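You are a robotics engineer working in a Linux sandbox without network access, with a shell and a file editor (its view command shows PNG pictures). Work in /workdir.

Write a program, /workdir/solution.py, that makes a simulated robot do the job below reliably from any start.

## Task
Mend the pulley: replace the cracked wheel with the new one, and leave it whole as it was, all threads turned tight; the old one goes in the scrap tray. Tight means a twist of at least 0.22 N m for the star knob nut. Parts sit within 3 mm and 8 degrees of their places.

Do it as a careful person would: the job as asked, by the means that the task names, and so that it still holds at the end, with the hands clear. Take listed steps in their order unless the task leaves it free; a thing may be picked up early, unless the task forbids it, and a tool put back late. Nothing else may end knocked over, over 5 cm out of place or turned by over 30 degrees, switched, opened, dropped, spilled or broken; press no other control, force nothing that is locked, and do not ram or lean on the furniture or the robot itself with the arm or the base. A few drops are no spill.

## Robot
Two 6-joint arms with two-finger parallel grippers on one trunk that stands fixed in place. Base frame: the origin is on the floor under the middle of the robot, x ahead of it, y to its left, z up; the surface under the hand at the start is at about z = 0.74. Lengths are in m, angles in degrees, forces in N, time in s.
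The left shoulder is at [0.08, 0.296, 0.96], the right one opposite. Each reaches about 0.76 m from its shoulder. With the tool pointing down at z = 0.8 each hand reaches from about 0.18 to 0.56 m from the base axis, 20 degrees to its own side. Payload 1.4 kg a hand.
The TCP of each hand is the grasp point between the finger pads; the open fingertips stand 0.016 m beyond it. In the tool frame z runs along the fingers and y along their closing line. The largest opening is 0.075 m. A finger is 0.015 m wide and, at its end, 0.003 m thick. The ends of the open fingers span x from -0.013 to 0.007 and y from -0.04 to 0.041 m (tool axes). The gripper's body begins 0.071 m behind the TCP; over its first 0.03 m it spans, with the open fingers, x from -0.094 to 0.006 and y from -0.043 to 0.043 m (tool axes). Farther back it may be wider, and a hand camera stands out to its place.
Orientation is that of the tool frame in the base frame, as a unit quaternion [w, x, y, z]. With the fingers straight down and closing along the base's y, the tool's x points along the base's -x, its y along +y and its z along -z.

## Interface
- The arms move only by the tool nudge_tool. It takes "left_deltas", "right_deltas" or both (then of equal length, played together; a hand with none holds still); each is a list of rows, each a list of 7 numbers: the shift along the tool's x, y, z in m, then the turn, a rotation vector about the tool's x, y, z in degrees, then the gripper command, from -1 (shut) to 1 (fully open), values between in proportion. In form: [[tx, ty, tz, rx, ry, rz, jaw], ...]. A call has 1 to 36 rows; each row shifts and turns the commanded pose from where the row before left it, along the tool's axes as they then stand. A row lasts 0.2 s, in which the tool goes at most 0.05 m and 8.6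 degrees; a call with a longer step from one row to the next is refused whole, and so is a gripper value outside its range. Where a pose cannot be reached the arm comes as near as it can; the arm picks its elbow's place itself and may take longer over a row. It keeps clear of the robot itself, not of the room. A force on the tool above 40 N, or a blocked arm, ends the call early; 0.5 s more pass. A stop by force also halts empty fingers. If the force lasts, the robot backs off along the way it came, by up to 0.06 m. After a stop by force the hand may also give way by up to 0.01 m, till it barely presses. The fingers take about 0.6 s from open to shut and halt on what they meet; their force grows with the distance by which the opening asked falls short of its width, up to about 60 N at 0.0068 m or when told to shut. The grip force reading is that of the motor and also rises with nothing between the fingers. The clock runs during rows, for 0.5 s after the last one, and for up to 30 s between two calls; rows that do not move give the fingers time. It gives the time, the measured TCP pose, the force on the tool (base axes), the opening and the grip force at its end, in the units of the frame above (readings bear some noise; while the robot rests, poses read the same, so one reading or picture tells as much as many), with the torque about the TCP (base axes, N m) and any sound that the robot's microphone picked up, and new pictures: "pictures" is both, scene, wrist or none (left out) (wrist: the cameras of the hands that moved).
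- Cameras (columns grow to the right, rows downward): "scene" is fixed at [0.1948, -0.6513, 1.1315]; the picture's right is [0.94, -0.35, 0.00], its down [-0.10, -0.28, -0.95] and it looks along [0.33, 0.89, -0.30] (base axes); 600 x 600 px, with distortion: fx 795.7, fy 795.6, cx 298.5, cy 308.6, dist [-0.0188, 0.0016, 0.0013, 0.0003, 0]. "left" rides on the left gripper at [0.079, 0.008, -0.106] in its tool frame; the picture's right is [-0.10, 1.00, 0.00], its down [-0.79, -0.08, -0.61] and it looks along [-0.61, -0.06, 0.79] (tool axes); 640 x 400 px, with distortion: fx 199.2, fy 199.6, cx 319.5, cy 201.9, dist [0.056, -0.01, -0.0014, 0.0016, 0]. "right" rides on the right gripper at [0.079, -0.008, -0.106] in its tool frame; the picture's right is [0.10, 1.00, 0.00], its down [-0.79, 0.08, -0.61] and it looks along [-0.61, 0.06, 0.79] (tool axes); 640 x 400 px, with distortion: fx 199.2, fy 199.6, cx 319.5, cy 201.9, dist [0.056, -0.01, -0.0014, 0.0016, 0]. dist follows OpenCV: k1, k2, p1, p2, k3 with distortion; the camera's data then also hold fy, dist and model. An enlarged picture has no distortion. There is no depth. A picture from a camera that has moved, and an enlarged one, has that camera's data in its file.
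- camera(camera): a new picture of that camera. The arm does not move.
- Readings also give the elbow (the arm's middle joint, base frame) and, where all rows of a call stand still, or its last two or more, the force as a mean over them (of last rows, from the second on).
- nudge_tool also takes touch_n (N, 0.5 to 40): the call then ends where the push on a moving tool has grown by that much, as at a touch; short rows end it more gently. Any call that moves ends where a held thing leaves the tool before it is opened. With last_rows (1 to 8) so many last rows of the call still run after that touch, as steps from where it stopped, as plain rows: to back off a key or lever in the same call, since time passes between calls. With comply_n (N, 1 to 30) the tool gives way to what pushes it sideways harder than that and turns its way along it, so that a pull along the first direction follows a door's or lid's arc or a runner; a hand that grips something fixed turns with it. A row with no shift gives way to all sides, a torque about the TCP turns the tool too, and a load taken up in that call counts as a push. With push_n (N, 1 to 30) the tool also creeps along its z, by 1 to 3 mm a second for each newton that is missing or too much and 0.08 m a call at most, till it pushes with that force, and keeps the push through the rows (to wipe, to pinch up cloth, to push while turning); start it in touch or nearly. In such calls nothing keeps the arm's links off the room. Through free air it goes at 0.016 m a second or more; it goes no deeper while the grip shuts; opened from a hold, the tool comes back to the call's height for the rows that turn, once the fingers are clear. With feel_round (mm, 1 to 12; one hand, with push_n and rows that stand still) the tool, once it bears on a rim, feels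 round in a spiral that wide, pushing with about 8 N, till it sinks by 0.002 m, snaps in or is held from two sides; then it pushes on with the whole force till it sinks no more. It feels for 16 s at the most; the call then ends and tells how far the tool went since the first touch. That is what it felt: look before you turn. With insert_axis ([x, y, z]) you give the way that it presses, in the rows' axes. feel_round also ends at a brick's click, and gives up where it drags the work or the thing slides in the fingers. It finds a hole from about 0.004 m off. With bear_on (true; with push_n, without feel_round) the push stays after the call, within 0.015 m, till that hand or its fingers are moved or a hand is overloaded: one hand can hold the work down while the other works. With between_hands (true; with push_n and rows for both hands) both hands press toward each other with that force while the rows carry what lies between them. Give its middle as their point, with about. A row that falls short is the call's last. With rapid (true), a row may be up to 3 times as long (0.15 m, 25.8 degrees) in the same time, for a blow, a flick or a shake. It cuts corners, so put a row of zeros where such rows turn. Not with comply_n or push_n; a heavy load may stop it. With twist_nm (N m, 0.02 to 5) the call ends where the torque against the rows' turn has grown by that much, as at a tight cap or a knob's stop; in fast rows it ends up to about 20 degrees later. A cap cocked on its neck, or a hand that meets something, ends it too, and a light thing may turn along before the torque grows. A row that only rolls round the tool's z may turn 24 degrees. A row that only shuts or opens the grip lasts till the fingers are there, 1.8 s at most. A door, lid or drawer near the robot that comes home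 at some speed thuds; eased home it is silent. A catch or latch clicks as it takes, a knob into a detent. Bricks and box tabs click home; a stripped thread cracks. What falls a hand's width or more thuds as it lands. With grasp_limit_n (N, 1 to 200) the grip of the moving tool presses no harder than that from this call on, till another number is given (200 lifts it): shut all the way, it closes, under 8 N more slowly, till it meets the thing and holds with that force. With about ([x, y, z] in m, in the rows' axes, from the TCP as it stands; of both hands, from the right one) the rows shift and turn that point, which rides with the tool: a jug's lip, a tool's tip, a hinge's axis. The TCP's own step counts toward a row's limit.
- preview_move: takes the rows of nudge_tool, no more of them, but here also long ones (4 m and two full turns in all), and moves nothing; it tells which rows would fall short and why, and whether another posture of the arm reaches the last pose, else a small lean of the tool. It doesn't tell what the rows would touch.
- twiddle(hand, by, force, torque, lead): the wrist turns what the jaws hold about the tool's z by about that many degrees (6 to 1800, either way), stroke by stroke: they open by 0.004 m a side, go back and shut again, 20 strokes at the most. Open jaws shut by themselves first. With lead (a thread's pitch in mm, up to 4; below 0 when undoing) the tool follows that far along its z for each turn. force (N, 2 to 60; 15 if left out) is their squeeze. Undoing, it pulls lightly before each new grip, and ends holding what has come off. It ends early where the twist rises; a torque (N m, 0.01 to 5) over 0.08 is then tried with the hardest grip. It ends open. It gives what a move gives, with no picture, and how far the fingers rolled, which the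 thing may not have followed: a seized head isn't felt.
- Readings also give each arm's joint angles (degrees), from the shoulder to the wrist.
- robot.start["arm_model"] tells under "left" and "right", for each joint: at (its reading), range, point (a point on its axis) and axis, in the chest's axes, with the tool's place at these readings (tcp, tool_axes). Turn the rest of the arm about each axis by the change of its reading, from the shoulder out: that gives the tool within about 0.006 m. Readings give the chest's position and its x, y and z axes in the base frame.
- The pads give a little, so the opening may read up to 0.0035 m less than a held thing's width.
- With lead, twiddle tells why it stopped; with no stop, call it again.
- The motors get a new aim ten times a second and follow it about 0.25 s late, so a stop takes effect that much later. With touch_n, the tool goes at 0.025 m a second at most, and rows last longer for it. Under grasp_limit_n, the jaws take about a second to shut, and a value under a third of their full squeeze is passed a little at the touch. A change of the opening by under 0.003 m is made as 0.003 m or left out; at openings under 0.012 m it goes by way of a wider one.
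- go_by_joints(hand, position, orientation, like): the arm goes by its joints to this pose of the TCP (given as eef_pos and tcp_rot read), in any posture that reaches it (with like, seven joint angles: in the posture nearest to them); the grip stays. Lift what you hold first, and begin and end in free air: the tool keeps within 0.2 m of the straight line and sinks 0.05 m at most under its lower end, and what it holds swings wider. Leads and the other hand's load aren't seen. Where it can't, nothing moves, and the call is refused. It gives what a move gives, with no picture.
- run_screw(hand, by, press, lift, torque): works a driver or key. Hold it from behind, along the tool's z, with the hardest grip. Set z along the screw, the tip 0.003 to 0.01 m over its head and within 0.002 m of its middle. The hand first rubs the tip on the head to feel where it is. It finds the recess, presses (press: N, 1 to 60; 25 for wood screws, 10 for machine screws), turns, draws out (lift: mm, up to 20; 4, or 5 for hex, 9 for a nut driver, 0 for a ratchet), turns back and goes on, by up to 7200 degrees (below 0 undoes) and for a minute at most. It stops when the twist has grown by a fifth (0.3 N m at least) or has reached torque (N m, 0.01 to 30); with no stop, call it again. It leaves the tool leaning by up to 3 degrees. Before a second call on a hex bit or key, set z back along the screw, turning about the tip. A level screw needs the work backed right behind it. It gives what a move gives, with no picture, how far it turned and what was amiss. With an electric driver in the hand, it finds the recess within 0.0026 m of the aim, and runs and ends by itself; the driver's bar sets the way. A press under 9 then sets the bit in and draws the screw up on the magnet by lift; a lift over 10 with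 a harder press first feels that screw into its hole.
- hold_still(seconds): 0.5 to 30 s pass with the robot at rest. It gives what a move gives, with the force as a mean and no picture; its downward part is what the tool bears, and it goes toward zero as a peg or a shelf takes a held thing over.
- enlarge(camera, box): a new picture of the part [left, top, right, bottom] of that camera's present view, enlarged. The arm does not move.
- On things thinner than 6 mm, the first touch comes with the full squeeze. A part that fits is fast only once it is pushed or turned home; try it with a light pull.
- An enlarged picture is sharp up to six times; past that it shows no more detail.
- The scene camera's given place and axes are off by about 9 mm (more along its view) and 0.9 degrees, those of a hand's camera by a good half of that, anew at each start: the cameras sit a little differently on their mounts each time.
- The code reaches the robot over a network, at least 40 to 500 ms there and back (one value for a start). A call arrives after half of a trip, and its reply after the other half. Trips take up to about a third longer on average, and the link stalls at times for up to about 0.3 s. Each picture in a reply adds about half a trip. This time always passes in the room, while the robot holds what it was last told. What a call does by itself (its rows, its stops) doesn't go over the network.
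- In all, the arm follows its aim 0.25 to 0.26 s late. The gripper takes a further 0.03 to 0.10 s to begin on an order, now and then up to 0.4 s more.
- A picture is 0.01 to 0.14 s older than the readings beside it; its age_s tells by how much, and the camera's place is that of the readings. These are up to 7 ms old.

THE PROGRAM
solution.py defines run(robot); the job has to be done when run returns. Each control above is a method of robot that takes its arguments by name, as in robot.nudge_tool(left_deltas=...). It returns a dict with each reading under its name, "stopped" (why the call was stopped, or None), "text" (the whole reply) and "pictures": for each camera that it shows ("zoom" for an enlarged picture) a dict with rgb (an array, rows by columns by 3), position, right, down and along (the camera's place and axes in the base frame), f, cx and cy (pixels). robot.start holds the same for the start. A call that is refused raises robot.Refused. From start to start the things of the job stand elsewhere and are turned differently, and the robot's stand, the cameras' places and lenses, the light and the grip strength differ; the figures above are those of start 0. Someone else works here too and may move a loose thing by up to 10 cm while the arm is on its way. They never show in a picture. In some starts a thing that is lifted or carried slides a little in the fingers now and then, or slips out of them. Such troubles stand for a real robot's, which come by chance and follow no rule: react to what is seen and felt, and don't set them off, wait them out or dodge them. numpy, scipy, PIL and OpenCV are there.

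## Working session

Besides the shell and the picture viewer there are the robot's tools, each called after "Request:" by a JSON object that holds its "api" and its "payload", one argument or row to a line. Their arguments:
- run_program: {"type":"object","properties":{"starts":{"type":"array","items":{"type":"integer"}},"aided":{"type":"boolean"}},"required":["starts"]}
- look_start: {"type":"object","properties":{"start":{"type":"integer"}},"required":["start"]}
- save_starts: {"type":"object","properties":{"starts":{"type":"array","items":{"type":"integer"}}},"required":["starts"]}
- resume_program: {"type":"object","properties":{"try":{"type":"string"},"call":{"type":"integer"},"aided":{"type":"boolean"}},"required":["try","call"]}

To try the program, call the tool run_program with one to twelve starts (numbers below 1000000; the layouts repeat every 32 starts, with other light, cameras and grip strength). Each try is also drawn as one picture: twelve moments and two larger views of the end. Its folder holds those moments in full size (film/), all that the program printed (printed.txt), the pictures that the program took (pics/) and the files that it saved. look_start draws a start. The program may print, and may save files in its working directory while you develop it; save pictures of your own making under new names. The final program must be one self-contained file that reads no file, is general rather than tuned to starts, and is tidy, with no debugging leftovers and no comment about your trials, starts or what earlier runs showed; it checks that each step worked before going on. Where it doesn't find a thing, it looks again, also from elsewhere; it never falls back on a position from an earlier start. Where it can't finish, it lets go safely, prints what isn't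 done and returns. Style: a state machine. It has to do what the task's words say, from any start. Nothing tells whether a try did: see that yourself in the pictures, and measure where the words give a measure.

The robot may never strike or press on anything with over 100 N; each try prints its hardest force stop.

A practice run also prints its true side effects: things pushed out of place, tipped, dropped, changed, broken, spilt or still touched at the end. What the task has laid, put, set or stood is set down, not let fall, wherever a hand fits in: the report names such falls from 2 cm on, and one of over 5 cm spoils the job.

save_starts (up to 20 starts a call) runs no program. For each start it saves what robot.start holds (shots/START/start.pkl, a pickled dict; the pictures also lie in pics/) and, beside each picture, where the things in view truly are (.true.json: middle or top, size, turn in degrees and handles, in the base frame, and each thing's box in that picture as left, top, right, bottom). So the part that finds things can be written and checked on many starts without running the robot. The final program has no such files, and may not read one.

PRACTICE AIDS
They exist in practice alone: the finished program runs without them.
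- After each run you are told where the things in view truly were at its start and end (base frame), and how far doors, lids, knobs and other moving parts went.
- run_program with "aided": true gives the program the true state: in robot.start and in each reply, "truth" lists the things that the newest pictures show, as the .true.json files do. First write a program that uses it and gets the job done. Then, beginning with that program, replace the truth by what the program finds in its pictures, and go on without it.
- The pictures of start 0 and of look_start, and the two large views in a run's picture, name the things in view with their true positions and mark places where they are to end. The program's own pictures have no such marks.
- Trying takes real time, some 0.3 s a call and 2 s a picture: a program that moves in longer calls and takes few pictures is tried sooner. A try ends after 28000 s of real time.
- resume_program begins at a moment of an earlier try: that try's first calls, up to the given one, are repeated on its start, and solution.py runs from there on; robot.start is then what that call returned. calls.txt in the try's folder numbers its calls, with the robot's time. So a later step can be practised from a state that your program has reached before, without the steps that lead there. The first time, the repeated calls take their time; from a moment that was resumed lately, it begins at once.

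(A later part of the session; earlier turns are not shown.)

```bash
cd /workdir && cat src/f_hands.py
```

```text
# ----------------------------------------------------------------------------------------------
# Handling: paths, grips, setting down, and lowering onto the studs
# ----------------------------------------------------------------------------------------------

TILTS = (14, 18, 22, 26, 30, 34)
CRUISE = 30.0           # at this height a hand passes over any loose part


class Hands(Bench):
    def obstacles(self, skip=()):
        """(pose, upright slab, height of its top) for everything that a hand could run into."""
        found = []
        for thing in self.things:
            for slab in thing.solids if thing.pose is not None and thing.grip is None and thing not in skip else []:
                corners = apply(thing.pose, slab.vertices)
                if lean_of(thing.pose) < 5:
                    found.append((thing.pose, slab, corners[:, 2].max()))
                else:
                    shadow = Slab(corners[ConvexHull(corners[:, :2]).vertices, :2], 0, 1, slab.colour, hollow=True)
                    found.append((np.eye(4), shadow, corners[:, 2].max()))
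        return found

    def floor_at(self, points, skip=(), margin=0.0):
        """The height of the highest thing under each point, or within a margin of it."""
        x, y = points[:, 0], points[:, 1]
        floor = np.where((BOARD_X[0] < x) & (x < BOARD_X[1]) & (BOARD_Y[0] < y) & (y < BOARD_Y[1]), 0.0, TABLE)
        for T, slab, top in self.obstacles(skip):
            floor = np.where(slab.distance(apply(inverse(T), points)) < margin, np.maximum(floor, top), floor)
        return floor

    @staticmethod
    def body(arm):
        """Points on the hand and its load, in the tool frame."""
        if arm.load is None:
            return hand_points(arm.jaw)
        load = [np.c_[slab.points[::4] * scale, np.full(len(slab.points[::4]), height)]
                for slab in arm.load.solids for scale in (1.0, 0.4) for height in (slab.low, slab.high)]
        return np.vstack([hand_points(arm.gap), apply(arm.load.grip, np.vstack(load))])

    @staticmethod
    def headroom(points, obstacles, aside=12.0, over=12.0):
        """How far these points have to rise to pass over everything."""
        rise = CRUISE - points[:, 2].min()
        for T, slab, top in obstacles:
            near = slab.distance(apply(inverse(T), points)) < aside
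            if near.any():
                rise = max(rise, top + over - points[near, 2].min())
        return max(rise, 0.0)

    @staticmethod
    def clearance(points, obstacles):
        """The least gap between these points and anything that they would have to come down beside."""
        gap = 50.0
        for T, slab, top in obstacles:
            low = points[points[:, 2] < top - 0.5]
            if len(low):
                gap = min(gap, slab.distance(apply(inverse(T), low)).min())
        return gap

    def glide(self, arm, goal, picture=True):
        """Go to a pose, or to the lowest free one above it, as low as what lies on the way allows."""
        body, obstacles, start = self.body(arm), self.obstacles(), arm.tool
        way = difference(goal, start)
        count = max(1, math.ceil(norm(way[:2]) / 14), math.ceil(norm(way[3:]) / 6))
        path = [between(start, goal, k / count) for k in range(count + 1)]
        needs = np.array([tool[2, 3] + self.headroom(apply(tool, body), obstacles) for tool in path])
        apart = np.abs(np.arange(count + 1) - np.arange(count + 1)[:, None])
        heights = (needs - 12 * np.maximum(apart - 1, 0)).max(1)
        if not arm.rise_to(heights[0] - 2):
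            raise Trouble("the %s hand could not rise" % arm.side)
        path = [shifted(tool, (0, 0, height - tool[2, 3])) for tool, height in zip(path, heights)]
        if arm.travel(path[1:] + [shifted(goal, (0, 0, needs[-1] - goal[2, 3]))], stride=20, picture=picture):
            raise Trouble("the %s hand was stopped on its way" % arm.side)

    @staticmethod
    def swing_to(arm, point):
        """The heading that the arm has of itself at a point."""
        away = point[:2] - apply(inverse(arm.board), arm.chain.points[0])[:2]
        return math.degrees(math.atan2(away[1], away[0]))

    def side_pose(self, arm, x, y, z, heading):
        """A pose given in the base frame for the left arm, mirrored for the right one."""
        sign = 1 if arm is self.left else -1
        return inverse(arm.board) @ pose((x, sign * y, z), attitude(sign * heading, 0))

    def park(self, arm):
        """Take a hand up and away to its own side."""
        if not arm.parked:
            arm.rise_to(125)
            way = [self.side_pose(arm, 290, 300, 930, 0), self.side_pose(arm, 160, 470, 900, 55)]
            arm.parked = not arm.travel(way, stride=28)

    def use(self, arm):
        """Give the board to one arm."""
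        self.park(self.right if arm is self.left else self.left)
        if arm.parked:
            arm.parked = False
            arm.travel([self.side_pose(arm, 290, 300, 930, 0)], stride=28)
        return arm

    def overlook(self, arm, point, height=160.0, turns=(0,)):
        """Look down on a point of the board from a height, turned aside if the arm allows."""
        swing = self.swing_to(arm, point)
        for back in np.arange(0.3 * height, 400, 25):
            for heading, tilt in ((swing + turned, tilt) for turned in turns for tilt in (10, 16, 22, 28)):
                tool = pose(np.r_[point[:2], height] - turn([0, 0, heading]) @ (back, 0, 0), attitude(heading, tilt))
                if arm.ease(tool) > 8:
                    if arm.jaw != FULL_OPENING and arm.load is None:
                        arm.set_jaw(FULL_OPENING)
                    self.glide(arm, tool)
                    return
        raise Trouble("the %s hand cannot look there" % arm.side)

    @staticmethod
    def opening_for(thing):
        return min(thing.width + 18, FULL_OPENING)

    @staticmethod
    def gripping(thing, T, heading, tilt):
        """The tool's pose for a good grip on an upright thing with the pose T."""
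        return reaching(apply(T, (0, 0, thing.waist)), thing.depth, heading, tilt)

    def merit(self, arm, thing, tool, lift=45.0):
        """How much room a grip leaves the open fingers, and how much reach it leaves the arm; below 0 too little."""
        room = self.clearance(apply(tool, hand_points(self.opening_for(thing))), self.obstacles(skip=[thing]))
        return room if room < 0 else min(room, 10.0, 0.7 * arm.ease(tool), 0.7 * arm.ease(shifted(tool, lift * UP)) + 2)

    def best_way(self, arm, thing, T, tilt):
        """(merit, heading) of the best way for the fingers to hold an upright thing with the pose T."""
        swing = self.swing_to(arm, T[:3, 3])
        turns = (0, 15, -15, 30, -30, 45, -45, 60, -60, 80, -80)
        if thing is self.cover:
            turns = [wrap(yaw_of(T) - yaw_of(self.base.pose) - 90 - swing)]
        lift = max(45.0, STUD_TOP + 14 - T[2, 3]) if norm(T[:2, 3]) < 60 else 45.0
        best = (-np.inf, swing)
        for turned in turns:
            if best[0] < 10 - abs(turned) / 100:
                tool = self.gripping(thing, T, swing + turned, tilt)
                best = max(best, (self.merit(arm, thing, tool, lift) - abs(turned) / 100, swing + turned))
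        return best

    def plan_grip(self, arm, thing, goal):
        """(merit, tool pose) of a grip on an upright thing that suits both its place and its goal."""
        plans = []
        for tilt in TILTS:
            merit, heading = self.best_way(arm, thing, thing.pose, tilt)
            plans.append((min(merit, self.best_way(arm, thing, goal, tilt)[0]) - (tilt - TILTS[0]) / 40, heading, tilt))
        merit, heading, tilt = max(plans)
        return merit, self.gripping(thing, thing.pose, heading, tilt)

    def on_rails(self):
        """Where the cover rests while it is off the block."""
        return upright((0, RAIL_Y, RAIL_TOP), yaw_of(self.base.pose))

    def room_at(self, points, thing):
        """How far points lie from all other things and from the cover's rest."""
        others = self.obstacles([thing]) + [(self.on_rails(), self.cover.slabs[-1], RAIL_TOP)]
        return np.min([slab.distance(apply(inverse(T), points)) for T, slab, _ in others], axis=0)

    def free_spot(self, thing, near, arms):
        """A pose on the bare board that all these arms reach, as close as can be to a point."""
        xs, ys = np.meshgrid(np.arange(BOARD_X[0] + thing.radius + 16, 100, 10), np.arange(-330, 331, 10))
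        spots = np.c_[xs.ravel(), ys.ravel(), np.zeros(xs.size)]
        spots = spots[self.room_at(spots, thing) > thing.radius + 24]
        costs = np.linalg.norm(spots[:, :2] - near[:2], axis=1) + 2 * np.maximum(spots[:, 0] + 60, 0)
        tried = []
        for spot in spots[np.argsort(costs)]:
            if all(norm(spot - other) > 25 for other in tried):
                tried.append(spot)
                if all(self.best_way(arm, thing, pose(spot), 26)[0] > 6 for arm in arms):
                    return pose(spot)
        raise Trouble("there is no room for the %s" % thing.name)

    def neighbours(self, thing, T):
        """The loose things that may have been shoved into the way of a thing with the pose T."""
        return [other for other in self.lying_about() if other is not thing
                and norm(other.place[:2] - T[:2, 3]) < 110 + other.radius + thing.radius]

    def pick(self, arm, thing, merit, tool):
        """Take a thing in the fingers with the tool at this pose, and lift it clear."""
        log('pick', thing.name, arm.side, 'merit %.1f heading %.0f tilt %.0f' % (merit, heading_of(tool), tilt_of(tool)))
        if merit < 0:
            raise Trouble("the %s cannot be reached" % thing.name)
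        middle, yaw, flat, on_block = thing.middle, yaw_of(thing.pose), lean_of(thing.pose) < 5, thing in self.stack

        def grip(above=0.0):
            turned = wrap(yaw_of(thing.pose) - yaw, 180) if thing is self.cover else 0.0
            return shifted(swung(tool, middle, turned), thing.middle - middle + above * UP)
        if arm.jaw != self.opening_for(thing):
            arm.set_jaw(self.opening_for(thing))
        over = thing.top - apply(tool, hand_points(arm.jaw))[:, 2].min()
        self.glide(arm, grip(over + 22))
        self.expect(arm, thing, closely=False)
        self.take_stock(arm, self.neighbours(thing, thing.pose))
        arm.home_in(grip(over + 3), 1.5, 3.0, 2.0)
        self.expect(arm, thing)
        arm.home_in(grip(), 1.2, 1.5, 0.8)
        log('   at', difference(arm.tool, grip()), 'F', arm.force)
        self.close_on(arm, thing, picture=True)
        self.note_grip(arm, spread_of(2.0, 0.1, 1.5, 3.0) if flat else LOOSE)
        if not arm.rise_to(arm.tool[2, 3] + (STUD_TOP + 4 - thing.place[2] if on_block else 8)):
            raise Trouble("the %s does not lift" % thing.name)

    def note_grip(self, arm, spread):
        """See how the load sits in the fingers while it still rests where it lay."""
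        thing, resting = arm.load, arm.load.pose
        self.look(arm, thing.middle, min(2.5, 115 / thing.radius))
        fit = self.fit_things([thing], resting, spread)
        log('   gripped %.2f' % fit.support, difference(fit.pose, resting))
        thing.pose = fit.pose if fit.support > 0.5 else resting
        thing.grip = inverse(arm.tool) @ thing.pose

    def close_on(self, arm, thing, **options):
        arm.set_jaw(0, **options)
        log('   gap %.1f' % arm.gap)
        if not thing.width - 5 < arm.gap < thing.width + 2.5:
            arm.set_jaw(self.opening_for(thing))
            thing.lost = True
            raise Trouble("the fingers missed the %s" % thing.name)
        thing.grip, arm.load = inverse(arm.tool) @ thing.pose, thing
        thing.grip[1, 3] -= apply(thing.grip, (0, 0, thing.waist))[1]
        if thing in self.stack:
            self.stack.remove(thing)

    def let_go(self, arm):
        thing, arm.load = arm.load, None
        thing.grip = None
        arm.set_jaw(self.opening_for(thing))

    def holding_at(self, arm, T, heading=None):
        """The tool's pose that puts its load at T. An upright, round load is turned to suit a heading."""
        tool = T @ inverse(arm.load.grip)
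        if heading is None or arm.load is self.cover:
            return tool
        return swung(tool, T[:3, 3], wrap(heading - heading_of(tool)))

    def press_down(self, arm, goal, heading):
        """Lower the load until it bears on something. Tells how high above the goal that is."""
        for _ in range(16):
            tool = self.holding_at(arm, goal, heading)
            above = arm.tool[2, 3] - tool[2, 3]
            if arm.force[2] > PRESSING or arm.strain[2] < -14 or (above < 0.3 and arm.force[2] > 2) or above < -3:
                break
            step = arm.correction(tool)
            step[2] = -np.clip(above + 1.5, 3, 8)
            arm.gently(step)
            log('   down', arm.load.place, 'F', arm.force, 'strain', arm.strain[:3])
        return arm.load.place[2] - goal[2, 3]

    def lay_down(self, arm, goal, heading=None):
        """Put the load down at a pose and take the hand up."""
        thing, hover = arm.load, self.holding_at(arm, shifted(goal, max(CRUISE - goal[2, 3], 22) * UP), heading)
        unseen = [other for other in self.neighbours(thing, goal) if not self.in_sight(arm, hover, other)]
        lookouts = [shifted(hover, (x, 0, z)) for z in (40, 80) for x in (0, 50, -50) if unseen]
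        shown = [sum(self.in_sight(arm, tool, other) for other in unseen) * (arm.ease(tool) > 3) for tool in lookouts]
        if any(shown):
            self.glide(arm, lookouts[np.argmax(shown)])
            self.take_stock(arm, unseen)
        self.glide(arm, hover)
        self.watch_load(arm, closely=False)
        self.take_stock(arm, self.neighbours(thing, goal))
        arm.home_in(self.holding_at(arm, shifted(goal, 9 * UP), heading), 2.5, 4.0, 3.0)
        if self.press_down(arm, goal, heading) > 6:
            raise Trouble("something is in the way of the %s" % thing.name)
        self.let_go(arm)
        arm.rise_to(thing.top + 30)

    def set_down(self, arm, goal):
        """Put the load down upright, and see that it stands there."""
        thing = arm.load
        self.lay_down(arm, goal, self.best_way(arm, thing, goal, tilt_of(arm.tool))[1])
        thing.pose = upright((*thing.place[:2], goal[2, 3]), yaw_of(thing.pose))
        self.expect(arm, thing, closely=False)

    def line_up(self, arm, heading):
        """Hold the load just over the tip of its stud."""
        self.glide(arm, self.holding_at(arm, self.mounted(arm.load, STUD_TOP + 12), heading))
        for height, aside in ((STUD_TOP + 7, 2.0), (STUD_TOP + 3, 1.0)):
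            self.watch_load(arm, closely=aside < 2)
            self.fit_block()
            arm.home_in(self.holding_at(arm, self.mounted(arm.load, height), heading), aside, 2.0, 2.0)

    def feel_on(self, arm, heading, seat):
        """Lower the load along its stud. Where it is held up, see how far it is off, and feel about for the hole."""
        trials = [(0, 0), (1.2, 0), (-1.2, 0), (0, 1.0), (0, -1.0), (2.2, 0), (-2.2, 0)]
        aside = np.zeros(3)
        for _ in range(12):
            above = self.press_down(arm, shifted(self.mounted(arm.load, seat), aside), heading)
            if above < 1.5 and seat < STUD_TOP - 5:
                return True
            self.watch_load(arm)
            self.fit_block()
            miss = difference(self.mounted(arm.load, seat), arm.load.pose)[:3] + aside
            log('   held up %.1f' % above, 'miss', miss, 'aside', aside)
            if miss[2] > -1.2:
                return True
            if norm(miss[:2]) < 0.7:
                if not trials:
                    break
                aside = turn([0, 0, heading]) @ (*trials.pop(0), 0)
            step = arm.correction(self.holding_at(arm, shifted(self.mounted(arm.load, seat), aside), heading))
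            step[2] = 2.0
            arm.gently(step)
        return False

    def slip_on(self, arm):
        """Put the load on the block, down to its seat, and see that it sits there."""
        thing = arm.load
        _, heading = self.best_way(arm, thing, self.mounted(thing), tilt_of(arm.tool))
        for _ in range(2):
            self.line_up(arm, heading)
            if self.feel_on(arm, heading, thing.seat):
                break
        else:
            raise Trouble("the %s does not go on" % thing.name)
        self.let_go(arm)
        thing.pose = self.mounted(thing)
        self.stack.append(thing)
        arm.rise_to(STUD_TOP + 28)
        self.expect(arm, thing, ON_STUD)
        log('   seated', difference(thing.pose, self.mounted(thing)))
        if not self.seated(thing):
            thing.lost = True
            raise Trouble("the %s does not sit right" % thing.name)
        thing.pose = upright((*thing.place[:2], thing.seat), yaw_of(thing.pose))

    def seated(self, thing):
        miss = difference(thing.pose, self.mounted(thing))
        return thing in self.stack and norm(miss[:2]) < 2.5 and abs(miss[2]) < 2.0 and lean_of(thing.pose) < 5
```

```bash
cd /workdir && cat src/g_more.py
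```

```text
# ----------------------------------------------------------------------------------------------
# Things that were dropped or moved: finding them however they lie, and laying them out again
# ----------------------------------------------------------------------------------------------

class Retrieval(Threads):
    def attitudes(self, thing, fallen):
        """The ways in which a thing may lie, each with whether it then needs something to lean on."""
        flat = [turn([0, 0, yaw]) for yaw in np.arange(0, thing.period or 1, 240 / thing.radius)]
        ways = [(R, False) for R in flat]
        if fallen and thing is self.cover:
            leans = [(sign * lean, 0, 0) for sign in (1, -1) for lean in (8, 20, 32)] + [(0, 18, 0), (0, -18, 0)]
            ways += [(R @ turn(lean), True) for R in flat for lean in leans]
        elif fallen and thing is not self.tray:
            steady = (45, 90, 180) if thing in self.knobs else (90,)
            for lean in sorted({18, 45, 68, *steady}):
                yaws = range(0, 60 if lean == 180 else 360, 45 if lean < 20 else 12 if lean == 90 else 20)
                ways += [(turn([0, 0, yaw]) @ turn([0, lean, 0]) @ turn([0, 0, 30 * k * (lean < 180)]), lean not in steady)
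                         for k, yaw in enumerate(yaws)]
        return ways

    def matches(self, thing, around, reach, ways):
        """(pose, whether it leans) of the best matches to the unclaimed edges near a point, the best first."""
        unseen = [other for other in self.things if other is thing or not other.known]
        step = max(1.0 if reach < 30 else 2.0, thing.radius / (40 if reach < 30 else 20))
        axis = np.arange(-reach, reach + 1, step)
        places = np.stack(np.meshgrid(around[0] + axis, around[1] + axis, 0.0), -1).reshape(-1, 3)
        floors = [self.floor_at(places, unseen, margin) for margin in (0.0, thing.width / 2)]
        places = np.unique(np.vstack([places + floor[:, None] * UP for floor in floors]), axis=0)
        found = []
        for view in reversed(self.views[:2]):
            eye = view.camera[:3, 3]
            local = apply(inverse(view.camera), places + thing.height * UP)
            shown = view.shows(local, view.project(local))
            seen, places = places[shown], places[~shown]
            seen = seen[unhidden(seen + thing.height * UP, eye, self.solids(view.tool, view.gap, skip=[thing]))]
            if not len(seen):
                continue
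            props = self.floor_at(seen, unseen, thing.radius) > seen[:, 2] + 2
            props |= np.abs(seen[:, 0] - BOARD_X[0]) < thing.radius
            field = edge_field(view, max(0.8, 0.5 * step * view.focal[0] / norm(seen.mean(0) - eye)))
            cells = np.floor((seen[:, :2] - around[:2]) / 100 + 0.5) @ (1, 100)
            for (R, leans), cell in itertools.product(ways, np.unique(cells)):
                here = seen[(cells == cell) & (props | (not leans))]
                if not len(here) or thing.height < 6 and abs(unit(here.mean(0) - eye) @ R[:, 2]) < 0.3:
                    continue
                T = thing.lying(here.mean(0), R)
                own = [(T, slab.planes, 0.3, slab) for slab in thing.solids]
                edges = visible_edges([(T, slab) for slab in thing.slabs], eye, own)
                scores = match_scores(view, field, edges, here - here.mean(0))
                found.append((scores.max() - 0.04 * leans, thing.lying(here[scores.argmax()], R), leans))
        return [match[1:] for match in sorted(found, key=lambda match: -match[0])]

    def best_fit(self, thing, around, ways):
        """The best fit of a thing with its middle close to a point. Of each lean, the best matches are tried."""
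        fits = [Fit(None, None)]
        tries = collections.Counter(round(lean_of(R)) for R, _ in ways)
        for T, leans in self.matches(thing, around, 12, ways):
            if tries[round(lean_of(T))] <= 0:
                continue
            tries[round(lean_of(T))] -= 20 if thing is self.cover else 7 if leans else 3
            spread = spread_of(2.5, 2, 8, 8) if leans else spread_of(2.5, 0.5, 1.5, 8)
            if thing in self.knobs:
                spread[3:, 3:] += 15 ** 2 * np.outer(T[:3, 2], T[:3, 2])
            fit = self.fit_things([thing], T, spread, rounds=4)
            fit.grade -= 0.04 * leans
            if fit.count > 30:
                fits.append(fit)
        for fit in sorted(fits[1:], key=lambda fit: -fit.grade)[:3]: log('      candidate', thing.name, fits.index(fit), '%.2f %.2f %d' % (fit.support, fit.grade, fit.count), apply(fit.pose, (0, 0, thing.height / 2)), fit.pose[:3, 2])
        return max(fits, key=lambda fit: fit.grade)

    def spot(self, thing, around, reach=0.0, fallen=True):
        """The good fits of a thing to the pictures of the last look within `reach` of a point, the best first."""
        placed = [(other.pose, slab) for other in self.things if other.known and other is not thing for slab in other.slabs]
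        for view in self.views:
            explained = visible_edges(placed, view.camera[:3, 3], self.solids(view.tool, view.gap, skip=[thing]))
            view.unclaimed = unclaimed_part(view, explained, BOARD_X[1] + 50)
        ways = self.attitudes(thing, fallen)
        places = [] if reach else [np.array(around[:2])]
        some = [(R, leans) for k, (R, leans) in enumerate(ways) if R[2, 2] > 0.999 or k % (7 if leans else 3) == 0]
        for T, _ in self.matches(thing, np.array(around), reach, some) if reach else []:
            middle = apply(T, (0, 0, thing.waist))[:2]
            if all(norm(middle - place) > thing.radius for place in places):
                places.append(middle)
        fits = []
        for place in places[:3]:
            if not any(fit.support > 0.75 for fit in fits):
                fits.append(self.best_fit(thing, place, ways))
        for view in self.views:
            view.unclaimed = None
        return sorted((fit for fit in fits if fit.support > 0.55), key=lambda fit: -fit.grade)

    def note_pose(self, thing, T):
        """Take a fitted pose for the thing's own, made level if it lies flat."""
        if thing is self.cover and thing.pose is not None and abs(wrap(yaw_of(T) - yaw_of(thing.pose))) > 90:
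            T = T @ upright((0, 0, 0), 180)
        thing.pose, thing.lost = T, False
        floor = self.floor_at(T[None, :3, 3], [thing], 0.0)[0]
        if lean_of(T) < 7 and abs(T[2, 3] - floor) < 4:
            level = self.fit_things([thing], upright((*T[:2, 3], floor), yaw_of(T)), RESTING).pose
            thing.pose = upright((*level[:2, 3], floor), yaw_of(level))

    def is_on_stud(self, thing):
        """Whether the last look shows a part on its stud, at its seat or hung up on the way there."""
        if thing is self.tray or any(other is not thing and other in self.stack and other.seat == thing.seat
                                     and other.stud == thing.stud for other in self.things):
            return False
        heights = {thing.seat} | ({53.0, THREAD_END, STUD_TOP} if thing in self.knobs else {max(thing.seat, COVER_SEAT)})
        spread = spread_of(1.0, 1.0, 1.5, 15.0 if thing in self.knobs else 1.0)
        fit = max((self.fit_things([thing], self.mounted(thing, height), spread) for height in heights),
                  key=lambda fit: fit.support)
        log('   on stud? %.2f %d' % (fit.support, fit.count), fit.pose[:3, 3], tru(self, thing))
        if fit.support < 0.62 or fit.count < 60 or norm(fit.pose[:2, 3] - self.mounted(thing)[:2, 3]) > 3.5:
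            return False
        thing.pose, thing.lost = upright(fit.pose[:3, 3], yaw_of(fit.pose)), False
        self.stack.append(thing)
        return True

    def scout(self, point):
        """The arm to look at a point with: one that holds something, or else the nearer one."""
        loaded = [arm for arm in (self.left, self.right) if arm.load is not None]
        return self.use(loaded[0] if loaded else self.left if point[1] > -130 else self.right)

    def find(self, thing):
        """Look for a thing on its stud, from two sides about where it was, and then all over the board."""
        thing.lost = True
        if thing in self.stack:
            self.stack.remove(thing)
        points = [np.array([x, y]) for x, y in ((20, -240), (20, -80), (20, 80), (20, 240), (-130, -150), (-130, 150))]
        if thing.pose is not None:
            points = [thing.place[:2]] * 2 + sorted(points, key=lambda point: norm(point - thing.place[:2]))
            if norm(thing.place[:2] - self.mounted(thing)[:2, 3]) < 70:
                arm, seat = self.scout(thing.place), self.mounted(thing)[:3, 3]
                self.overlook(arm, seat, 125)
                self.look(arm, seat, min(3.0, 140 / thing.radius))
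                if self.is_on_stud(thing):
                    return
        examined = []
        for k, point in enumerate(points):
            arm = self.scout(point)
            self.overlook(arm, point, turns=(60, -60, 30, -30, 0) if k == 1 else (0,))
            self.look(arm, np.r_[point, 0], 1.7)
            views = self.views
            for fit in self.spot(thing, point, 130):
                middle = apply(fit.pose, (0, 0, thing.waist))
                if fit.support > 0.7 or all(norm(middle - other) > 15 for other in examined):
                    examined.append(middle)
                    if self.examine(arm, thing, middle, views):
                        return
        raise Trouble("the %s is nowhere to be seen" % thing.name)

    def examine(self, arm, thing, point, views):
        """Look closely, from another side than in these views, at what seems to be the thing; settle how it lies."""
        before = wrap(heading_of(views[0].tool) - self.swing_to(arm, point))
        turns = sorted((-50, 50, -25, 25, 0), key=lambda turned: -min(abs(turned - before), 50))
        self.overlook(arm, point, point[2] + 60 + thing.radius, turns)
        self.look(arm, point, min(3.0, 110 / thing.radius))
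        self.views = self.views + views
        fits = self.spot(thing, point)
        if not fits or fits[0].support < 0.58:
            return False
        self.note_pose(thing, fits[0].pose)
        log('   found', thing.name, '%.2f' % fits[0].support, apply(thing.pose, (0, 0, thing.height / 2)), thing.pose[:3, 2], tru(self, thing))
        return True

    def check_around(self, point):
        """Look at every loose thing near a point, and mark those as lost that are gone."""
        unseen = [thing for thing in self.lying_about() if norm(thing.place[:2] - point[:2]) < 200]
        while unseen:
            first = unseen[0]
            arm = self.scout(first.place)
            self.overlook(arm, first.place, 130)
            for thing in [thing for thing in unseen if thing is first or self.in_sight(arm, arm.tool, thing)]:
                thing.lost = not self.sight(arm, thing, closely=False)
                unseen.remove(thing)

    def lies_well(self, thing):
        """Whether a thing lies where it can be left until it is needed."""
        if thing in self.stack or thing is self.tray:
            return True
        if lean_of(thing.pose) > 5:
            return False
        if thing is self.cover:
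            miss = difference(thing.pose, self.on_rails())
            return norm(miss[:2]) < 20 and abs(miss[2]) < 2 and abs(miss[5]) < 15
        in_tray = np.abs(apply(inverse(self.tray.pose), thing.place)[:2]).max() < 50
        return thing.place[2] < TRAY_FLOOR + 1 and (in_tray or self.room_at(thing.place[None], thing)[0] > thing.radius + 12)

    def any_grips(self, arm, thing):
        """(merit, tool pose) of the grips across a thing's waist, however it lies."""
        grips = []
        spins = (90, -90) if thing is self.cover else range(0, 360, 15)
        for R in (thing.pose[:3, :3] @ attitude(spin, tilt) for spin in spins for tilt in range(-180, 180, 8)):
            if R[2, 2] > -0.6 or abs(R[2, 1]) > 0.4:
                continue
            for length in (7.0, 3.0, 0.5):
                tool = pose(thing.middle - R @ pad_point(length), R)
                points = apply(tool, hand_points(self.opening_for(thing)))
                if points[:, 2].min() > self.floor_at(thing.middle[None], self.things)[0] - 0.3:
                    merit = self.merit(arm, thing, tool, 30.0) - 6 * abs(R[2, 1]) - (length < 3)
                    if merit > 0.5 and points[points[:, 2].argsort()[:1], 2] < thing.middle[2]:
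                        grips.append((merit, tool))
                        break
        return grips

    def work_left(self, thing, R, swing):
        """A measure of the work that is left once a thing is let go with the axes R; 0 if it then lies flat."""
        lean = lean_of(R)
        toward = R[:2, 2] @ turn([0, 0, swing])[:2, 0]
        if thing not in self.knobs:
            lean, toward = min(lean, 180 - lean), -abs(toward)
        if lean < (16 if thing in self.knobs else 32):
            return lean / 60
        if thing is not self.cover and (abs(lean - 90) < 13 or thing in self.knobs and 36 < lean < 90):
            return 2 + lean / 90 + toward / math.sin(math.radians(lean))
        return 5 + (180 - lean) / 60 if lean > 160 else np.inf

    def lay_out(self, thing):
        """Pick a thing up as it lies, turn it toward upright as far as one grip allows, and put it on a free spot."""
        plans = []
        for arm in (self.left, self.right):
            if arm is self.right and (thing is self.cover or plans):
                break
            grips = self.any_grips(arm, thing)
            if not grips:
                continue
            spot = (self.on_rails() if thing is self.cover else self.free_spot(thing, thing.place, [arm]))[:3, 3]
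            swing = self.swing_to(arm, spot)
            for heading in [-90.0] if thing is self.cover else swing + np.arange(-90, 91, 30):
                for tilt in range(-36, 53, 4):
                    ease = self.merit(arm, thing, reaching(spot + thing.waist * UP, min(thing.waist, 7), heading, tilt), 30.0)
                    for merit, tool in grips if ease > 2 else []:
                        R = attitude(heading, tilt) @ tool[:3, :3].T @ thing.pose[:3, :3]
                        cost = self.work_left(thing, R, swing) + 0.5 / merit + 0.5 / ease
                        plans.append((cost, arm, merit, tool, spot, R))
        if not plans:
            raise Trouble("the %s cannot be gripped where it lies" % thing.name)
        cost, arm, merit, tool, spot, R = min(plans, key=lambda plan: plan[0])
        log('lay out', thing.name, 'cost %.2f' % cost, 'lean %.0f -> %.0f' % (lean_of(thing.pose), lean_of(R)), spot)
        self.pick(self.use(arm), thing, merit, tool)
        self.lay_down(arm, thing.lying(spot, R))
        thing.lost = True
        if thing is self.cover:
            thing.pose = self.on_rails()

    def retrieve(self, thing):
        """Find a thing if it is lost, and see to it that it lies well."""
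        for _ in range(5):
            if thing.lost:
                self.find(thing)
            if self.lies_well(thing):
                return
            self.lay_out(thing)
        raise Trouble("the %s does not come to lie flat" % thing.name)
```

```bash
cd /workdir && cat src/h_job.py src/y_debug.py exp_mix.py exp_full.py lg.sh off.py
```

```text
# ----------------------------------------------------------------------------------------------
# The job as a state machine
# ----------------------------------------------------------------------------------------------

class State(enum.Enum):
    """Each state is carried out by the method of its name, which gives the next state."""

    SURVEY = "find the block, the new wheel and the scrap tray"
    KNOBS_OFF = "unscrew the knobs"
    STRIP = "take off the washers, the cover and the spacer"
    SCRAP = "put the cracked wheel in the scrap tray"
    REBUILD = "put on the new wheel, the spacer, the cover and the washers"
    KNOBS_ON = "screw the knobs on tight"
    INSPECT = "check the result"
    RECOVER = "take stock after trouble"
    GIVE_UP = "let go safely"
    DONE = "done"


STEPS = list(State)[:7]
MOST_FAILURES = 8
SURVEY_POSES = {"left": [((400, 170, 930), -15), ((380, 290, 950), 0), ((380, 40, 950), -35), ((330, 170, 980), -15)],
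                "right": [((410, -70, 930), 40), ((380, -170, 950), 25), ((360, 20, 950), 50), ((330, -100, 980), 35)]}
PARTS_ROW = np.array([-75.0, 100.0])


class Job(Retrieval):
    def __init__(self, robot):
        super().__init__(robot)
        self.step = State.SURVEY        # the step in hand, to which RECOVER goes back
        self.started = []               # the knobs that were felt to have taken their threads
        self.tight = []                 # the knobs that were turned tight

    def run(self):
        state, failures = State.SURVEY, collections.Counter()
        while state is not State.DONE:
            if state in STEPS:
                self.step = state
            log('==', state.name)
            try:
                state = getattr(self, state.name.lower())()
            except (Trouble, self.robot.Refused, np.linalg.LinAlgError) as trouble:
                print("%s: %s" % (state.name, trouble))
                log('!!TROUBLE', state.name, trouble)
                failures[self.step] += 1
                if state is State.GIVE_UP:
                    return
                state = State.RECOVER if failures[self.step] < MOST_FAILURES else State.GIVE_UP

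    def survey(self):
        self.assume_whole()
        self.meet_board(self.right)
        for point in ((0, -80), (10, -220)):
            self.overlook(self.right, point)
            self.look(self.right, (*point, 0), 1.7)
        for thing in (self.tray, self.new_wheel):
            for fit in self.spot(thing, (10, -220), 150, fallen=False)[:1]:
                self.note_pose(thing, fit.pose)
        self.meet_board(self.left)
        for point in ((-20, 60), (20, 0)):
            self.overlook(self.left, point)
            self.look(self.left, (0, 0, 20), 2.0)
        self.assume_whole(max((0, 180), key=self.wheels_match))
        self.fit_block()
        for thing in (self.tray, self.new_wheel):
            if not thing.known:
                self.find(thing)
        return State.KNOBS_OFF

    def meet_board(self, arm):
        """Let an arm find its own fingers and the block."""
        self.use(arm)
        for place, heading in SURVEY_POSES[arm.side]:
            arm.travel([inverse(arm.board) @ pose(place, attitude(heading, 22))])
            if self.calibrate(arm) and self.find_block(arm):
                log('met', arm.side, arm.board[:3, 3])
                return
        raise Trouble("the %s hand does not see the block" % arm.side)

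    def wheels_match(self, yaw):
        """How well the last look agrees with the block lying this way round."""
        self.assume_whole(yaw)
        wheels = [self.old_wheel, self.small_wheel]
        support = self.fit_things(wheels, self.old_wheel.pose, spread_of(0.7, 0.2, 0.2, 0.1)).support
        log('way', yaw, support)
        return support

    def knobs_off(self):
        for knob in self.knobs:
            if knob in self.stack:
                self.unscrew(self.use(self.left), knob)
                self.set_down(self.left, self.free_spot(knob, PARTS_ROW, [self.left]))
        return State.STRIP

    def strip(self):
        for thing in (*self.washers, self.cover, self.spacers[0]):
            if thing in self.stack:
                self.move(self.left, thing, self.rest_for(thing, PARTS_ROW, self.left))
        return State.SCRAP

    def rest_for(self, thing, near, arm):
        return self.on_rails() if thing is self.cover else self.free_spot(thing, near, [arm])

    def take(self, arm, thing, goal):
        self.pick(self.use(arm), thing, *self.plan_grip(arm, thing, goal))

    def move(self, arm, thing, goal):
        self.take(arm, thing, goal)
        self.set_down(arm, goal)

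    def hand_over(self, thing, giver, taker):
        """Lay a thing on the board where both arms reach it."""
        self.move(giver, thing, self.free_spot(thing, thing.place, [giver, taker]))

    def in_tray(self):
        return self.tray.pose @ pose((0, 0, TRAY_FLOOR))

    def scrapped(self):
        return np.abs(apply(inverse(self.in_tray()), self.old_wheel.place)).max() < 28

    def scrap(self):
        wheel = self.old_wheel
        if not self.scrapped():
            arm = self.left if self.plan_grip(self.left, wheel, self.in_tray())[0] > 3 else self.right
            if arm is self.right and (wheel in self.stack or self.plan_grip(arm, wheel, self.in_tray())[0] < 2):
                self.hand_over(wheel, self.left, self.right)
            self.take(arm, wheel, self.in_tray())
            _, heading = self.best_way(arm, wheel, self.in_tray(), tilt_of(arm.tool))
            self.glide(arm, self.holding_at(arm, shifted(self.in_tray(), 36 * UP), heading))
            self.expect(arm, self.tray)
            self.set_down(arm, self.in_tray())
        return State.REBUILD

    def fetch(self, thing):
        """Get a part into the left hand."""
        if thing.place[1] < -60 and self.plan_grip(self.left, thing, self.mounted(thing))[0] < 3:
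            self.hand_over(thing, self.right, self.left)
        self.take(self.left, thing, self.mounted(thing))

    def rebuild(self):
        for thing in (self.new_wheel, self.spacers[0], self.cover, *self.washers):
            if not self.seated(thing):
                self.fetch(thing)
                self.slip_on(self.left)
        return State.KNOBS_ON

    def knobs_on(self):
        for knob in self.knobs:
            if knob not in self.stack:
                self.fetch(knob)
            elif knob not in self.started:
                self.unscrew(self.use(self.left), knob)
            if self.left.load is knob:
                self.start_thread(self.left)
                self.started.append(knob)
            if knob not in self.tight:
                self.screw_down(self.use(self.left), knob)
                self.tight.append(knob)
        return State.INSPECT

    def inspect(self):
        self.overlook(self.use(self.left), self.base.place, 130)
        for knob in self.knobs:
            self.expect(self.left, knob, ON_THREAD)
            if not self.seated(knob):
                self.tight.remove(knob)
                return State.KNOBS_ON
        self.overlook(self.use(self.right), self.tray.place)
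        self.expect(self.right, self.tray, closely=False)
        self.expect(self.right, self.old_wheel)
        if not self.scrapped():
            return State.SCRAP
        self.park(self.right)
        print("The pulley is mended, its knobs are tight and the cracked wheel lies in the scrap tray.")
        return State.DONE

    def recover(self):
        if self.step is State.SURVEY:
            return State.SURVEY
        arm = self.right if self.left.parked else self.left
        place = arm.tool[:3, 3]
        self.back_off(arm)
        self.find_lost()
        self.check_around(place)
        self.find_lost()
        self.put_away(arm)
        for thing in sorted(self.lying_about(), key=lambda thing: (thing is self.cover, -thing.top)):
            self.retrieve(thing)
        return self.step if self.scrapped() else min(self.step, State.SCRAP, key=STEPS.index)

    def find_lost(self):
        for thing in sorted(self.things, key=lambda thing: -thing.radius):
            if thing.lost:
                self.find(thing)

    def back_off(self, arm):
        """Take a hand up, leaving a knob behind if its thread holds it."""
        thing = arm.load
        if thing in self.knobs and norm(thing.place - self.mounted(thing, THREAD_END - 1.5)[:3, 3]) < 4.5:
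            if not self.comes_free(arm, arm.tool[2, 3]):
                self.leave_on_stud(arm, thing.place[2])
        arm.rise_to(STUD_TOP + 35)

    def put_away(self, arm):
        """Get a hand empty. The cover goes on its studs while something lies across its rails."""
        thing = arm.load
        if thing is self.cover and not all(self.lies_well(other) for other in self.neighbours(thing, self.on_rails())):
            self.slip_on(arm)
        elif thing is not None:
            self.set_down(arm, self.rest_for(thing, thing.place, arm))

    def give_up(self):
        print("Not done: %s." % "; ".join(step.value for step in STEPS[STEPS.index(self.step):]))
        arm = self.right if self.left.parked else self.left
        try:
            self.back_off(arm)
            self.put_away(arm)
        except Trouble:
            if arm.load is not None:
                self.press_down(arm, shifted(arm.load.pose, (TABLE - arm.load.top) * UP), None)
                self.let_go(arm)
        self.park(arm)
        return State.DONE


def run(robot):
    Job(robot).run()


import pickle, time
np.set_printoptions(precision=2, suppress=True, linewidth=170)
_LOG = open('log.txt', 'w')
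_N = [0]
def log(*a):
    print(*a, file=_LOG); _LOG.flush()
    if a and a[0] in ('==', '!!TROUBLE') and _B[0] is not None and _B[0].robot is not None:
        _N[0] += 1; b = _B[0]
        save_state(b, 'st%03d_%s.pkl' % (_N[0], a[1] if a[0] == '==' else 'trouble'))
        if a[0] != '==':
            import traceback; print(''.join(traceback.format_exc().splitlines(True)[-9:]), file=_LOG)
            try: overlay(b, getattr(b, _B[1]), 'trouble')
            except Exception: pass
            _T.append(str(a[2]))
            if len(_T) > 2 and len(set(_T[-3:])) == 1 and 'slipped' not in _T[-1] or len(_T) > 1 and _T[-1] == _T[-2] and 'nowhere' in _T[-1]: raise RuntimeError('same trouble again')
_T = []
def tru(b, thing):
    r = b.robot
    if r is None or not getattr(r, 'truth', None): return ''
    key = {'cracked wheel': 'cracked', 'new wheel': 'new wh', 'scrap tray': 'scrap tray'}.get(thing.name, thing.name.split()[0])
    c = [(np.array(t['centre']) * 1000 - r.origin - (0, 0, thing.height / 2) * np.array(t['tilt'] < 10), t) for t in r.truth if 'centre' in t and key in t['name']]
    if not c: return 'TRUE -'
    p, t = min(c, key=lambda c: norm(c[0] - thing.place) if thing.pose is not None else 0)
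    return 'TRUE %s t%.0f' % (np.round(p, 1), t['tilt'])
def overlay(b, arm, name, things=None, k=1):
    ims = []
    things = [t for t in (things or b.things) if t.pose is not None]
    for v in b.views[:2]:
        if v.camera is None: continue
        cam = v.camera
        im = cv2.resize(v.rgb, None, fx=k, fy=k, interpolation=cv2.INTER_CUBIC)[:, :, ::-1].copy()
        for t in things:
            e = visible_edges([(t.pose, s) for s in t.slabs], cam[:3, 3], b.solids(v.tool, v.gap))
            for u in v.project(apply(inverse(cam), e.at)):
                if abs(u).max() < 5000: im[int(np.clip((u[1]+.5)*k, 0, len(im)-1)), int(np.clip((u[0]+.5)*k, 0, im.shape[1]-1))] = (0, 255, 0) if t is b.board else (255, 255, 0)
        ims.append(cv2.copyMakeBorder(im, 0, 400*k-len(im), 0, 640*k-im.shape[1], 0))
    _N[0] += 1
    if ims: cv2.imwrite('o%03d_%s.png' % (_N[0], name), np.hstack(ims))
def save_state(b, name='state.pkl'):
    log('STATE', name, 'call', getattr(b.robot, 'n', None), 't %.0f cpu %.0f' % (getattr(b.robot, 'time', 0), time.process_time()))
    r = b.robot; b.robot = b.left.robot = b.right.robot = None
    rep = b.left.reply, b.right.reply
    b.left.reply = b.right.reply = None
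    import copy
    def plain(o):
        return {k: v for k, v in o.__dict__.items() if k not in ('slabs', 'solids', 'vertices', 'chain', 'load', 'robot', 'reply', 'fresh')}
    d = dict(step=b.step.name, tight=[t.name for t in b.tight], started=[t.name for t in b.started], truth=getattr(r, 'truth', None), origin=getattr(r, 'origin', None), stack=[t.name for t in b.stack], things=[plain(t) for t in b.things], arms=[dict(plain(a), load=a.load and a.load.name) for a in (b.left, b.right)],
             chains=[a.chain.__dict__ for a in (b.left, b.right)], views=[{k: v for k, v in w.__dict__.items() if k != 'image'} for w in b.views])
    pickle.dump(d, open(name, 'wb'))
    b.robot = b.left.robot = b.right.robot = r
    b.left.reply, b.right.reply = rep
def load_state(robot, path):
    d = pickle.load(open(path, 'rb'))
    start = pickle.load(open('/workdir/shots/0/start.pkl', 'rb'))
    class Fake: pass
    f = Fake(); f.start = start
    b = top_class()(f); b.robot = robot
    for t, s in zip(b.things, d['things']):
        for k in ('pose', 'grip', 'lost'): setattr(t, k, s.get(k))
    b.step = State[d.get('step', 'SURVEY')]; b.tight = [t for t in b.things if t.name in d.get('tight', [])]
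    b.started = [t for t in b.things if t.name in d.get('started', [])]
    b.true, b.origin = d.get('truth'), d.get('origin')
    if robot is not None and b.origin is not None: robot.origin = b.origin
    b.stack = [t for n in d['stack'] for t in b.things if t.name == n]
    for a, s, c in zip((b.left, b.right), d['arms'], d['chains']):
        a.__dict__.update(s); a.robot = robot; a.chain.__dict__.update(c)
        a.load = next((t for t in b.things if t.name == s['load']), None)
    b.views = []
    for w in d['views']:
        v = View.__new__(View); v.unclaimed = None; v.__dict__.update(w); v.image = cv2.GaussianBlur(v.rgb.astype(np.float32), (0, 0), 0.7); b.views.append(v)
        if 'camera' not in w:
            a = b.right if b.left.parked else b.left
            v.tool, v.gap, v.camera = a.tool, a.gap, a.camera @ b.creep(v)
    return b
def top_class():
    return Job
class Counted:
    def __init__(self, robot, n=0):
        self.r, self.n, self.start, self.Refused = robot, n, robot.start, robot.Refused
        self.truth, self.origin, self.time = None, None, 0
        self.note(robot.start)
    def note(self, out):
        t = out.get('truth')
        self.time = out.get('time', self.time)
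        if t:
            self.truth = t.get('things', []) if isinstance(t, dict) else t
            for x in self.truth:
                if 'board' in x['name'] and self.origin is None: self.origin = np.array(x['centre']) * 1000 - (45, 0, 0)
    def __getattr__(self, name):
        def call(**k):
            out = getattr(self.r, name)(**k); self.n += 1; self.note(out)
            if out.get('sound') or (out.get('stopped') and 'torque grew' not in out['stopped']): log('   !! call', self.n, out.get('stopped'), out.get('sound'))
            return out
        return call
def resumed(robot, path, call, state=None):
    b = load_state(Counted(robot, call), path); _B[0] = b
    first = State[state] if state else b.step
    b.survey = lambda: first
    return b
_spot = Retrieval.spot
def _spotted(self, thing, around, reach=0.0, fallen=True):
    if self.robot is not None and _weak[0] < 40:
        _weak[0] += 1
        save_state(self, 'spot%d.pkl' % _weak[0]); pickle.dump((thing.name, around, reach, fallen), open('spot%d.args' % _weak[0], 'wb'))
    return _spot(self, thing, around, reach, fallen)
_weak = [0]
Retrieval.spot = _spotted
def guarded(f):
    def run(robot):
        import traceback
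        try: f(robot)
        except Exception as e:
            log(traceback.format_exc()); print('EXC', repr(e)[:200])
            b = _B[0]
            save_state(b, 'exc.pkl'); overlay(b, b.left if _B[1] == 'left' else b.right, 'exc')
    return run
_B = [None, 'left']
_look = Bench.look
def _noted(self, arm, *a, **k):
    _B[:] = self, arm.side
    return _look(self, arm, *a, **k)
Bench.look = _noted

def with_drops(rng, chance, most):
    """practice only: open the fingers in mid-carry now and then"""
    run0, left = Arm.run, [most]
    def run(self, rows, picture=False, **k):
        far = norm(np.sum([r[:3] for r in rows], axis=0)) * 1000 if rows else 0
        if self.load is not None and far > 45 and len(rows) > 4 and 'twist_nm' not in k and left[0] and rng.random() < chance:
            left[0] -= 1; n = int(rng.integers(0, len(rows) - 1)); log('   DROP', self.load.name, 'row', n, 'of', len(rows))
            jaw = self.jaw; self.jaw = min(self.load.width + 9, 75)
            rows = rows[:n + 3]
            for r in rows[n:]: r[6] = 2 * self.jaw / 75 - 1
            rows += [[0, 0, 0, 0, 0, 0, rows[-1][6]]] * 3
            self.take(self.robot.nudge_tool(**{self.side + "_deltas": rows}, pictures="none"))
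            self.aim = self.aim0
            for r in rows: self.aim = self.aim @ pose(np.array(r[:3]) * 1000, turn(r[3:6]))
            if self.reply['stopped']: self.aim = self.reading.copy()
            self.jaw = jaw; rows = []
        try: return run0(self, rows, picture, **k)
        finally: self.aim0 = self.aim.copy()
    Arm.run = run
@guarded
def run(robot):
    seed = int(abs(robot.start['left_eef_pos'][0] * 1e4 + robot.start['right_eef_pos'][1] * 1e6 + robot.start['left_ft_force'][0] * 1e3))
    rng = np.random.default_rng(seed)
    if rng.random() < 0.55: with_drops(rng, 0.2, 4); log('WITH DROPS')
    b=Job(Counted(robot)); _B[0]=b
    b.run(); log('END',b.robot.n,'calls cpu',time.process_time())
@guarded
def run(robot):
    b=Job(Counted(robot)); _B[0]=b
    b.run(); log('END',b.robot.n,'calls cpu',time.process_time())
#!/bin/sh
# lg.sh RUN : tidy log
cut -c1-160 /workdir/runs/$1/log.txt | grep -v -e "   gap" -e '^  File' -e '^    [a-z~^]' -e "~~^" -e '^Traceback' -e '^<run_path' -e '^$' -e 'STATE weak'
import glob,os,sys
os.makedirs('/tmp/off',exist_ok=True); 
for f in sorted(glob.glob('/workdir/src/[a-h]_*.py')): exec(compile(open(f).read(),f,'exec'))
os.chdir('/tmp/off'); exec(compile(open('/workdir/src/y_debug.py').read(),'y_debug','exec'))
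log=print
def ov(b,arm,out='/tmp/m.png',things=None,k=1):
    overlay(b,arm,'x',things,k); os.replace('o%03d_x.png'%_N[0],out)
def close(b,arm,th,T=None,size=600,view=-1):
    """overlay crop about a thing"""
    if T is not None:
        th.pose=T
        if th.grip is not None: th.grip=inverse(arm.tool)@T
    v=b.views[view];cam=v.camera
    c=v.project(apply(inverse(cam),th.middle));d=norm(th.middle-cam[:3,3]);half=v.focal[0]*th.radius*1.25/d
    k=size/2/half
    M=np.array([[k,0,size/2-k*c[0]],[0,k,size/2-k*c[1]]])
    im=cv2.warpAffine(np.ascontiguousarray((255*(v.rgb/255.)**0.6).astype(np.uint8)[:,:,::-1]),M,(size,size),flags=cv2.INTER_CUBIC)
    sol=b.solids(v.tool,v.gap,skip=[th])+[(th.pose,s.planes,0.3,s) for s in th.solids]
    e=visible_edges([(th.pose,s) for s in th.slabs],cam[:3,3],sol)
    for u in v.project(apply(inverse(cam),e.at)): cv2.circle(im,tuple(int(x) for x in np.round(M@np.r_[u,1])),2,(0,0,255),-1)
    return im
def big(b,arm,view,k=2,things=None,gamma=0.7):
    v=b.views[view];cam=v.camera
    im=cv2.resize((255*(v.rgb/255.)**gamma).astype(np.uint8),None,fx=k,fy=k,interpolation=cv2.INTER_CUBIC)[:,:,::-1].copy()
    for t in things or [t for t in b.things if t.pose is not None]:
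        e=visible_edges([(t.pose,s) for s in t.slabs],cam[:3,3],b.solids(v.tool,v.gap))
        loc=apply(inverse(cam),e.at);px=v.project(loc)
        for u in px[v.shows(loc,px)]: cv2.circle(im,tuple(int(x) for x in np.round((u+.5)*k-.5)),1,(0,255,0) if t is b.board else (255,255,0),-1)
    return im
```

```bash
cd /workdir && ./lg.sh 026_start19 | grep -n -e TROUBLE -e DROP -e '==' | head -30; ./lg.sh 026_start19 | grep -B40 -m1 "washer 1 is not where" | cut -c1-150
```

```text
1:WITH DROPS
2:== SURVEY
20:== KNOBS_OFF
99:== STRIP
107:   DROP washer 1 row 3 of 12
108:!!TROUBLE STRIP the washer 1 slipped out of the fingers
110:== RECOVER
142:   DROP knob 1 row 3 of 6
143:!!TROUBLE RECOVER the knob 1 slipped out of the fingers
145:== RECOVER
238:== STRIP
283:== SCRAP
302:== REBUILD
399:!!TROUBLE REBUILD the washer 1 is not where it should be
401:== RECOVER
454:!!TROUBLE RECOVER the washer 1 is not where it should be
456:== RECOVER
475:!!TROUBLE RECOVER the washer 1 is not where it should be
   sight washer 2 0.79 97 [-75.3  219.59  -0.01] lean 0.0 TRUE [-75. 220.   0.] t0
   sight knob 1 0.78 116 [-82.75 116.56  -0.01] lean 0.0 TRUE [-83.  117.   -0.5] t0
   sight knob 2 0.73 145 [-80.67  41.61  -0.02] lean 0.1 TRUE [-81.   41.   -0.5] t0
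   sight washer 1 0.83 192 [-84.88 169.21  -0.  ] lean 0.0 TRUE [-85. 169.   0.] t0
   at [-1.54  0.89  0.51  0.33  0.19 -0.02] F [-1.4  2.1  6.3]
   gripped 0.29 [-0.47  1.38 -0.01  0.09  0.57 -0.  ]
      slid? 0.66 against 0.52 [ 3.75 -2.05  2.64 -0.09 -0.79  0.01]
      slid? 0.85 against 0.66 [ 7.11 -3.51  0.32  0.28  0.71  0.  ]
   load 0.85 148 [ 6.42 34.02 73.83] change [ 7.11 -3.51  0.32  0.28  0.71  0.  ] TRUE [ 6. 34. 74.] t2
   load 0.81 148 [-2.08 36.39 61.89] change [-0.03 -0.02 -0.02  0.02  0.14  0.  ] TRUE [-2. 36. 62.] t2
   down [ 2.93 34.59 58.39] F [0.2 0.5 0. ] strain [ 0.94 -2.95 -4.2 ]
   down [ 2.61 34.56 56.48] F [0.1 0.1 4.2] strain [  0.02  -3.21 -10.1 ]
   load 0.81 148 [ 2.67 34.75 57.21] change [ 0.    0.02 -0.01  0.2   0.59  0.  ] TRUE [ 3. 35. 57.] t2
   held up 9.5 miss [ -3.51   1.18 -10.22] aside [0. 0. 0.]
   down [ 3.   34.61 56.59] F [ 1.8 -0.4  5.5] strain [ -0.55  -2.59 -15.6 ]
   load 0.80 148 [ 2.88 34.66 56.89] change [-0.03  0.01 -0.05  0.95  2.32  0.01] TRUE [ 3. 34. 57.] t1
   held up 9.6 miss [-3.64  1.24 -9.91] aside [0. 0. 0.]
   load 0.79 148 [ 3.   34.63 57.  ] change [-0.02 -0.01 -0.02  0.19  0.56  0.  ] TRUE [ 3. 34. 57.] t1
   held up 9.8 miss [ -3.68   1.31 -10.03] aside [0. 0. 0.]
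   load 0.79 146 [ 3.09 34.59 57.03] change [-0.02 -0.03 -0.01  0.2   0.28  0.  ] TRUE [ 3. 34. 57.] t1
   held up 10.0 miss [ -3.78   1.36 -10.05] aside [0. 0. 0.]
   down [ 4.32 34.18 56.08] F [-0.2 -0.9  7.1] strain [ -1.26  -2.63 -17.6 ]
      slid? 0.87 against 0.87 [ 0.19 -0.12 -0.28  2.07  4.8   0.04]
      slid? 0.86 against 0.87 [ 0.87 -0.44 -0.75  1.96  4.52  0.03]
   load 0.87 148 [ 4.17 34.14 56.52] change [-0.06  0.   -0.09  2.04  4.75  0.04] TRUE [ 4. 34. 57.] t4
   held up 9.1 miss [-4.75  1.79 -9.54] aside [0. 0. 0.]
   load 0.87 148 [ 7.78 32.62 56.77] change [-0.01 -0.01 -0.02  0.15  0.95  0.  ] TRUE [ 7. 33. 57.] t0
   held up 9.3 miss [-8.34  3.4  -9.81] aside [0. 0. 0.]
   down [16.35 29.7  48.72] F [-0.9  0.1  3.6] strain [ -5.19  -0.73 -14.9 ]
      slid? 0.53 against 0.47 [ 1.11 -0.98  3.68 -0.95 -0.94 -0.01]
      slid? 0.56 against 0.53 [ 1.77  0.47  3.43  3.4  -0.53  0.06]
   load 0.53 126 [17.46 28.51 52.3 ] change [ 1.11 -0.98  3.68 -0.95 -0.94 -0.01] TRUE [16. 30. 51.] t22
   held up 1.8 miss [-18.02   7.5   -5.33] aside [0. 0. 0.]
   down [26.97 26.38 49.89] F [-2.2  0.9  3. ] strain [ -5.54  -0.7  -16.62]
      slid? 0.61 against 0.57 [-0.6  -0.77  0.59  1.59 -0.62  0.03]
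      slid? 0.60 against 0.57 [-1.57 -0.4   1.14  1.91 -0.48  0.04]
   load 0.57 154 [27.   25.61 50.88] change [-0.24 -1.    0.41  0.77 -0.62  0.01] TRUE [25. 28. 49.] t23
   held up 2.9 miss [-27.56  10.4   -3.92] aside [0. 0. 0.]
   down [39.25 21.24 43.78] F [-0.2  0.4  1.7] strain [ -7.09  -0.34 -12.61]
   sight washer 1 0.24 176 [ 4.51 32.53 48.41] lean 0.4 TRUE [56. 18.  2.] t180
!!TROUBLE REBUILD the washer 1 is not where it should be
```

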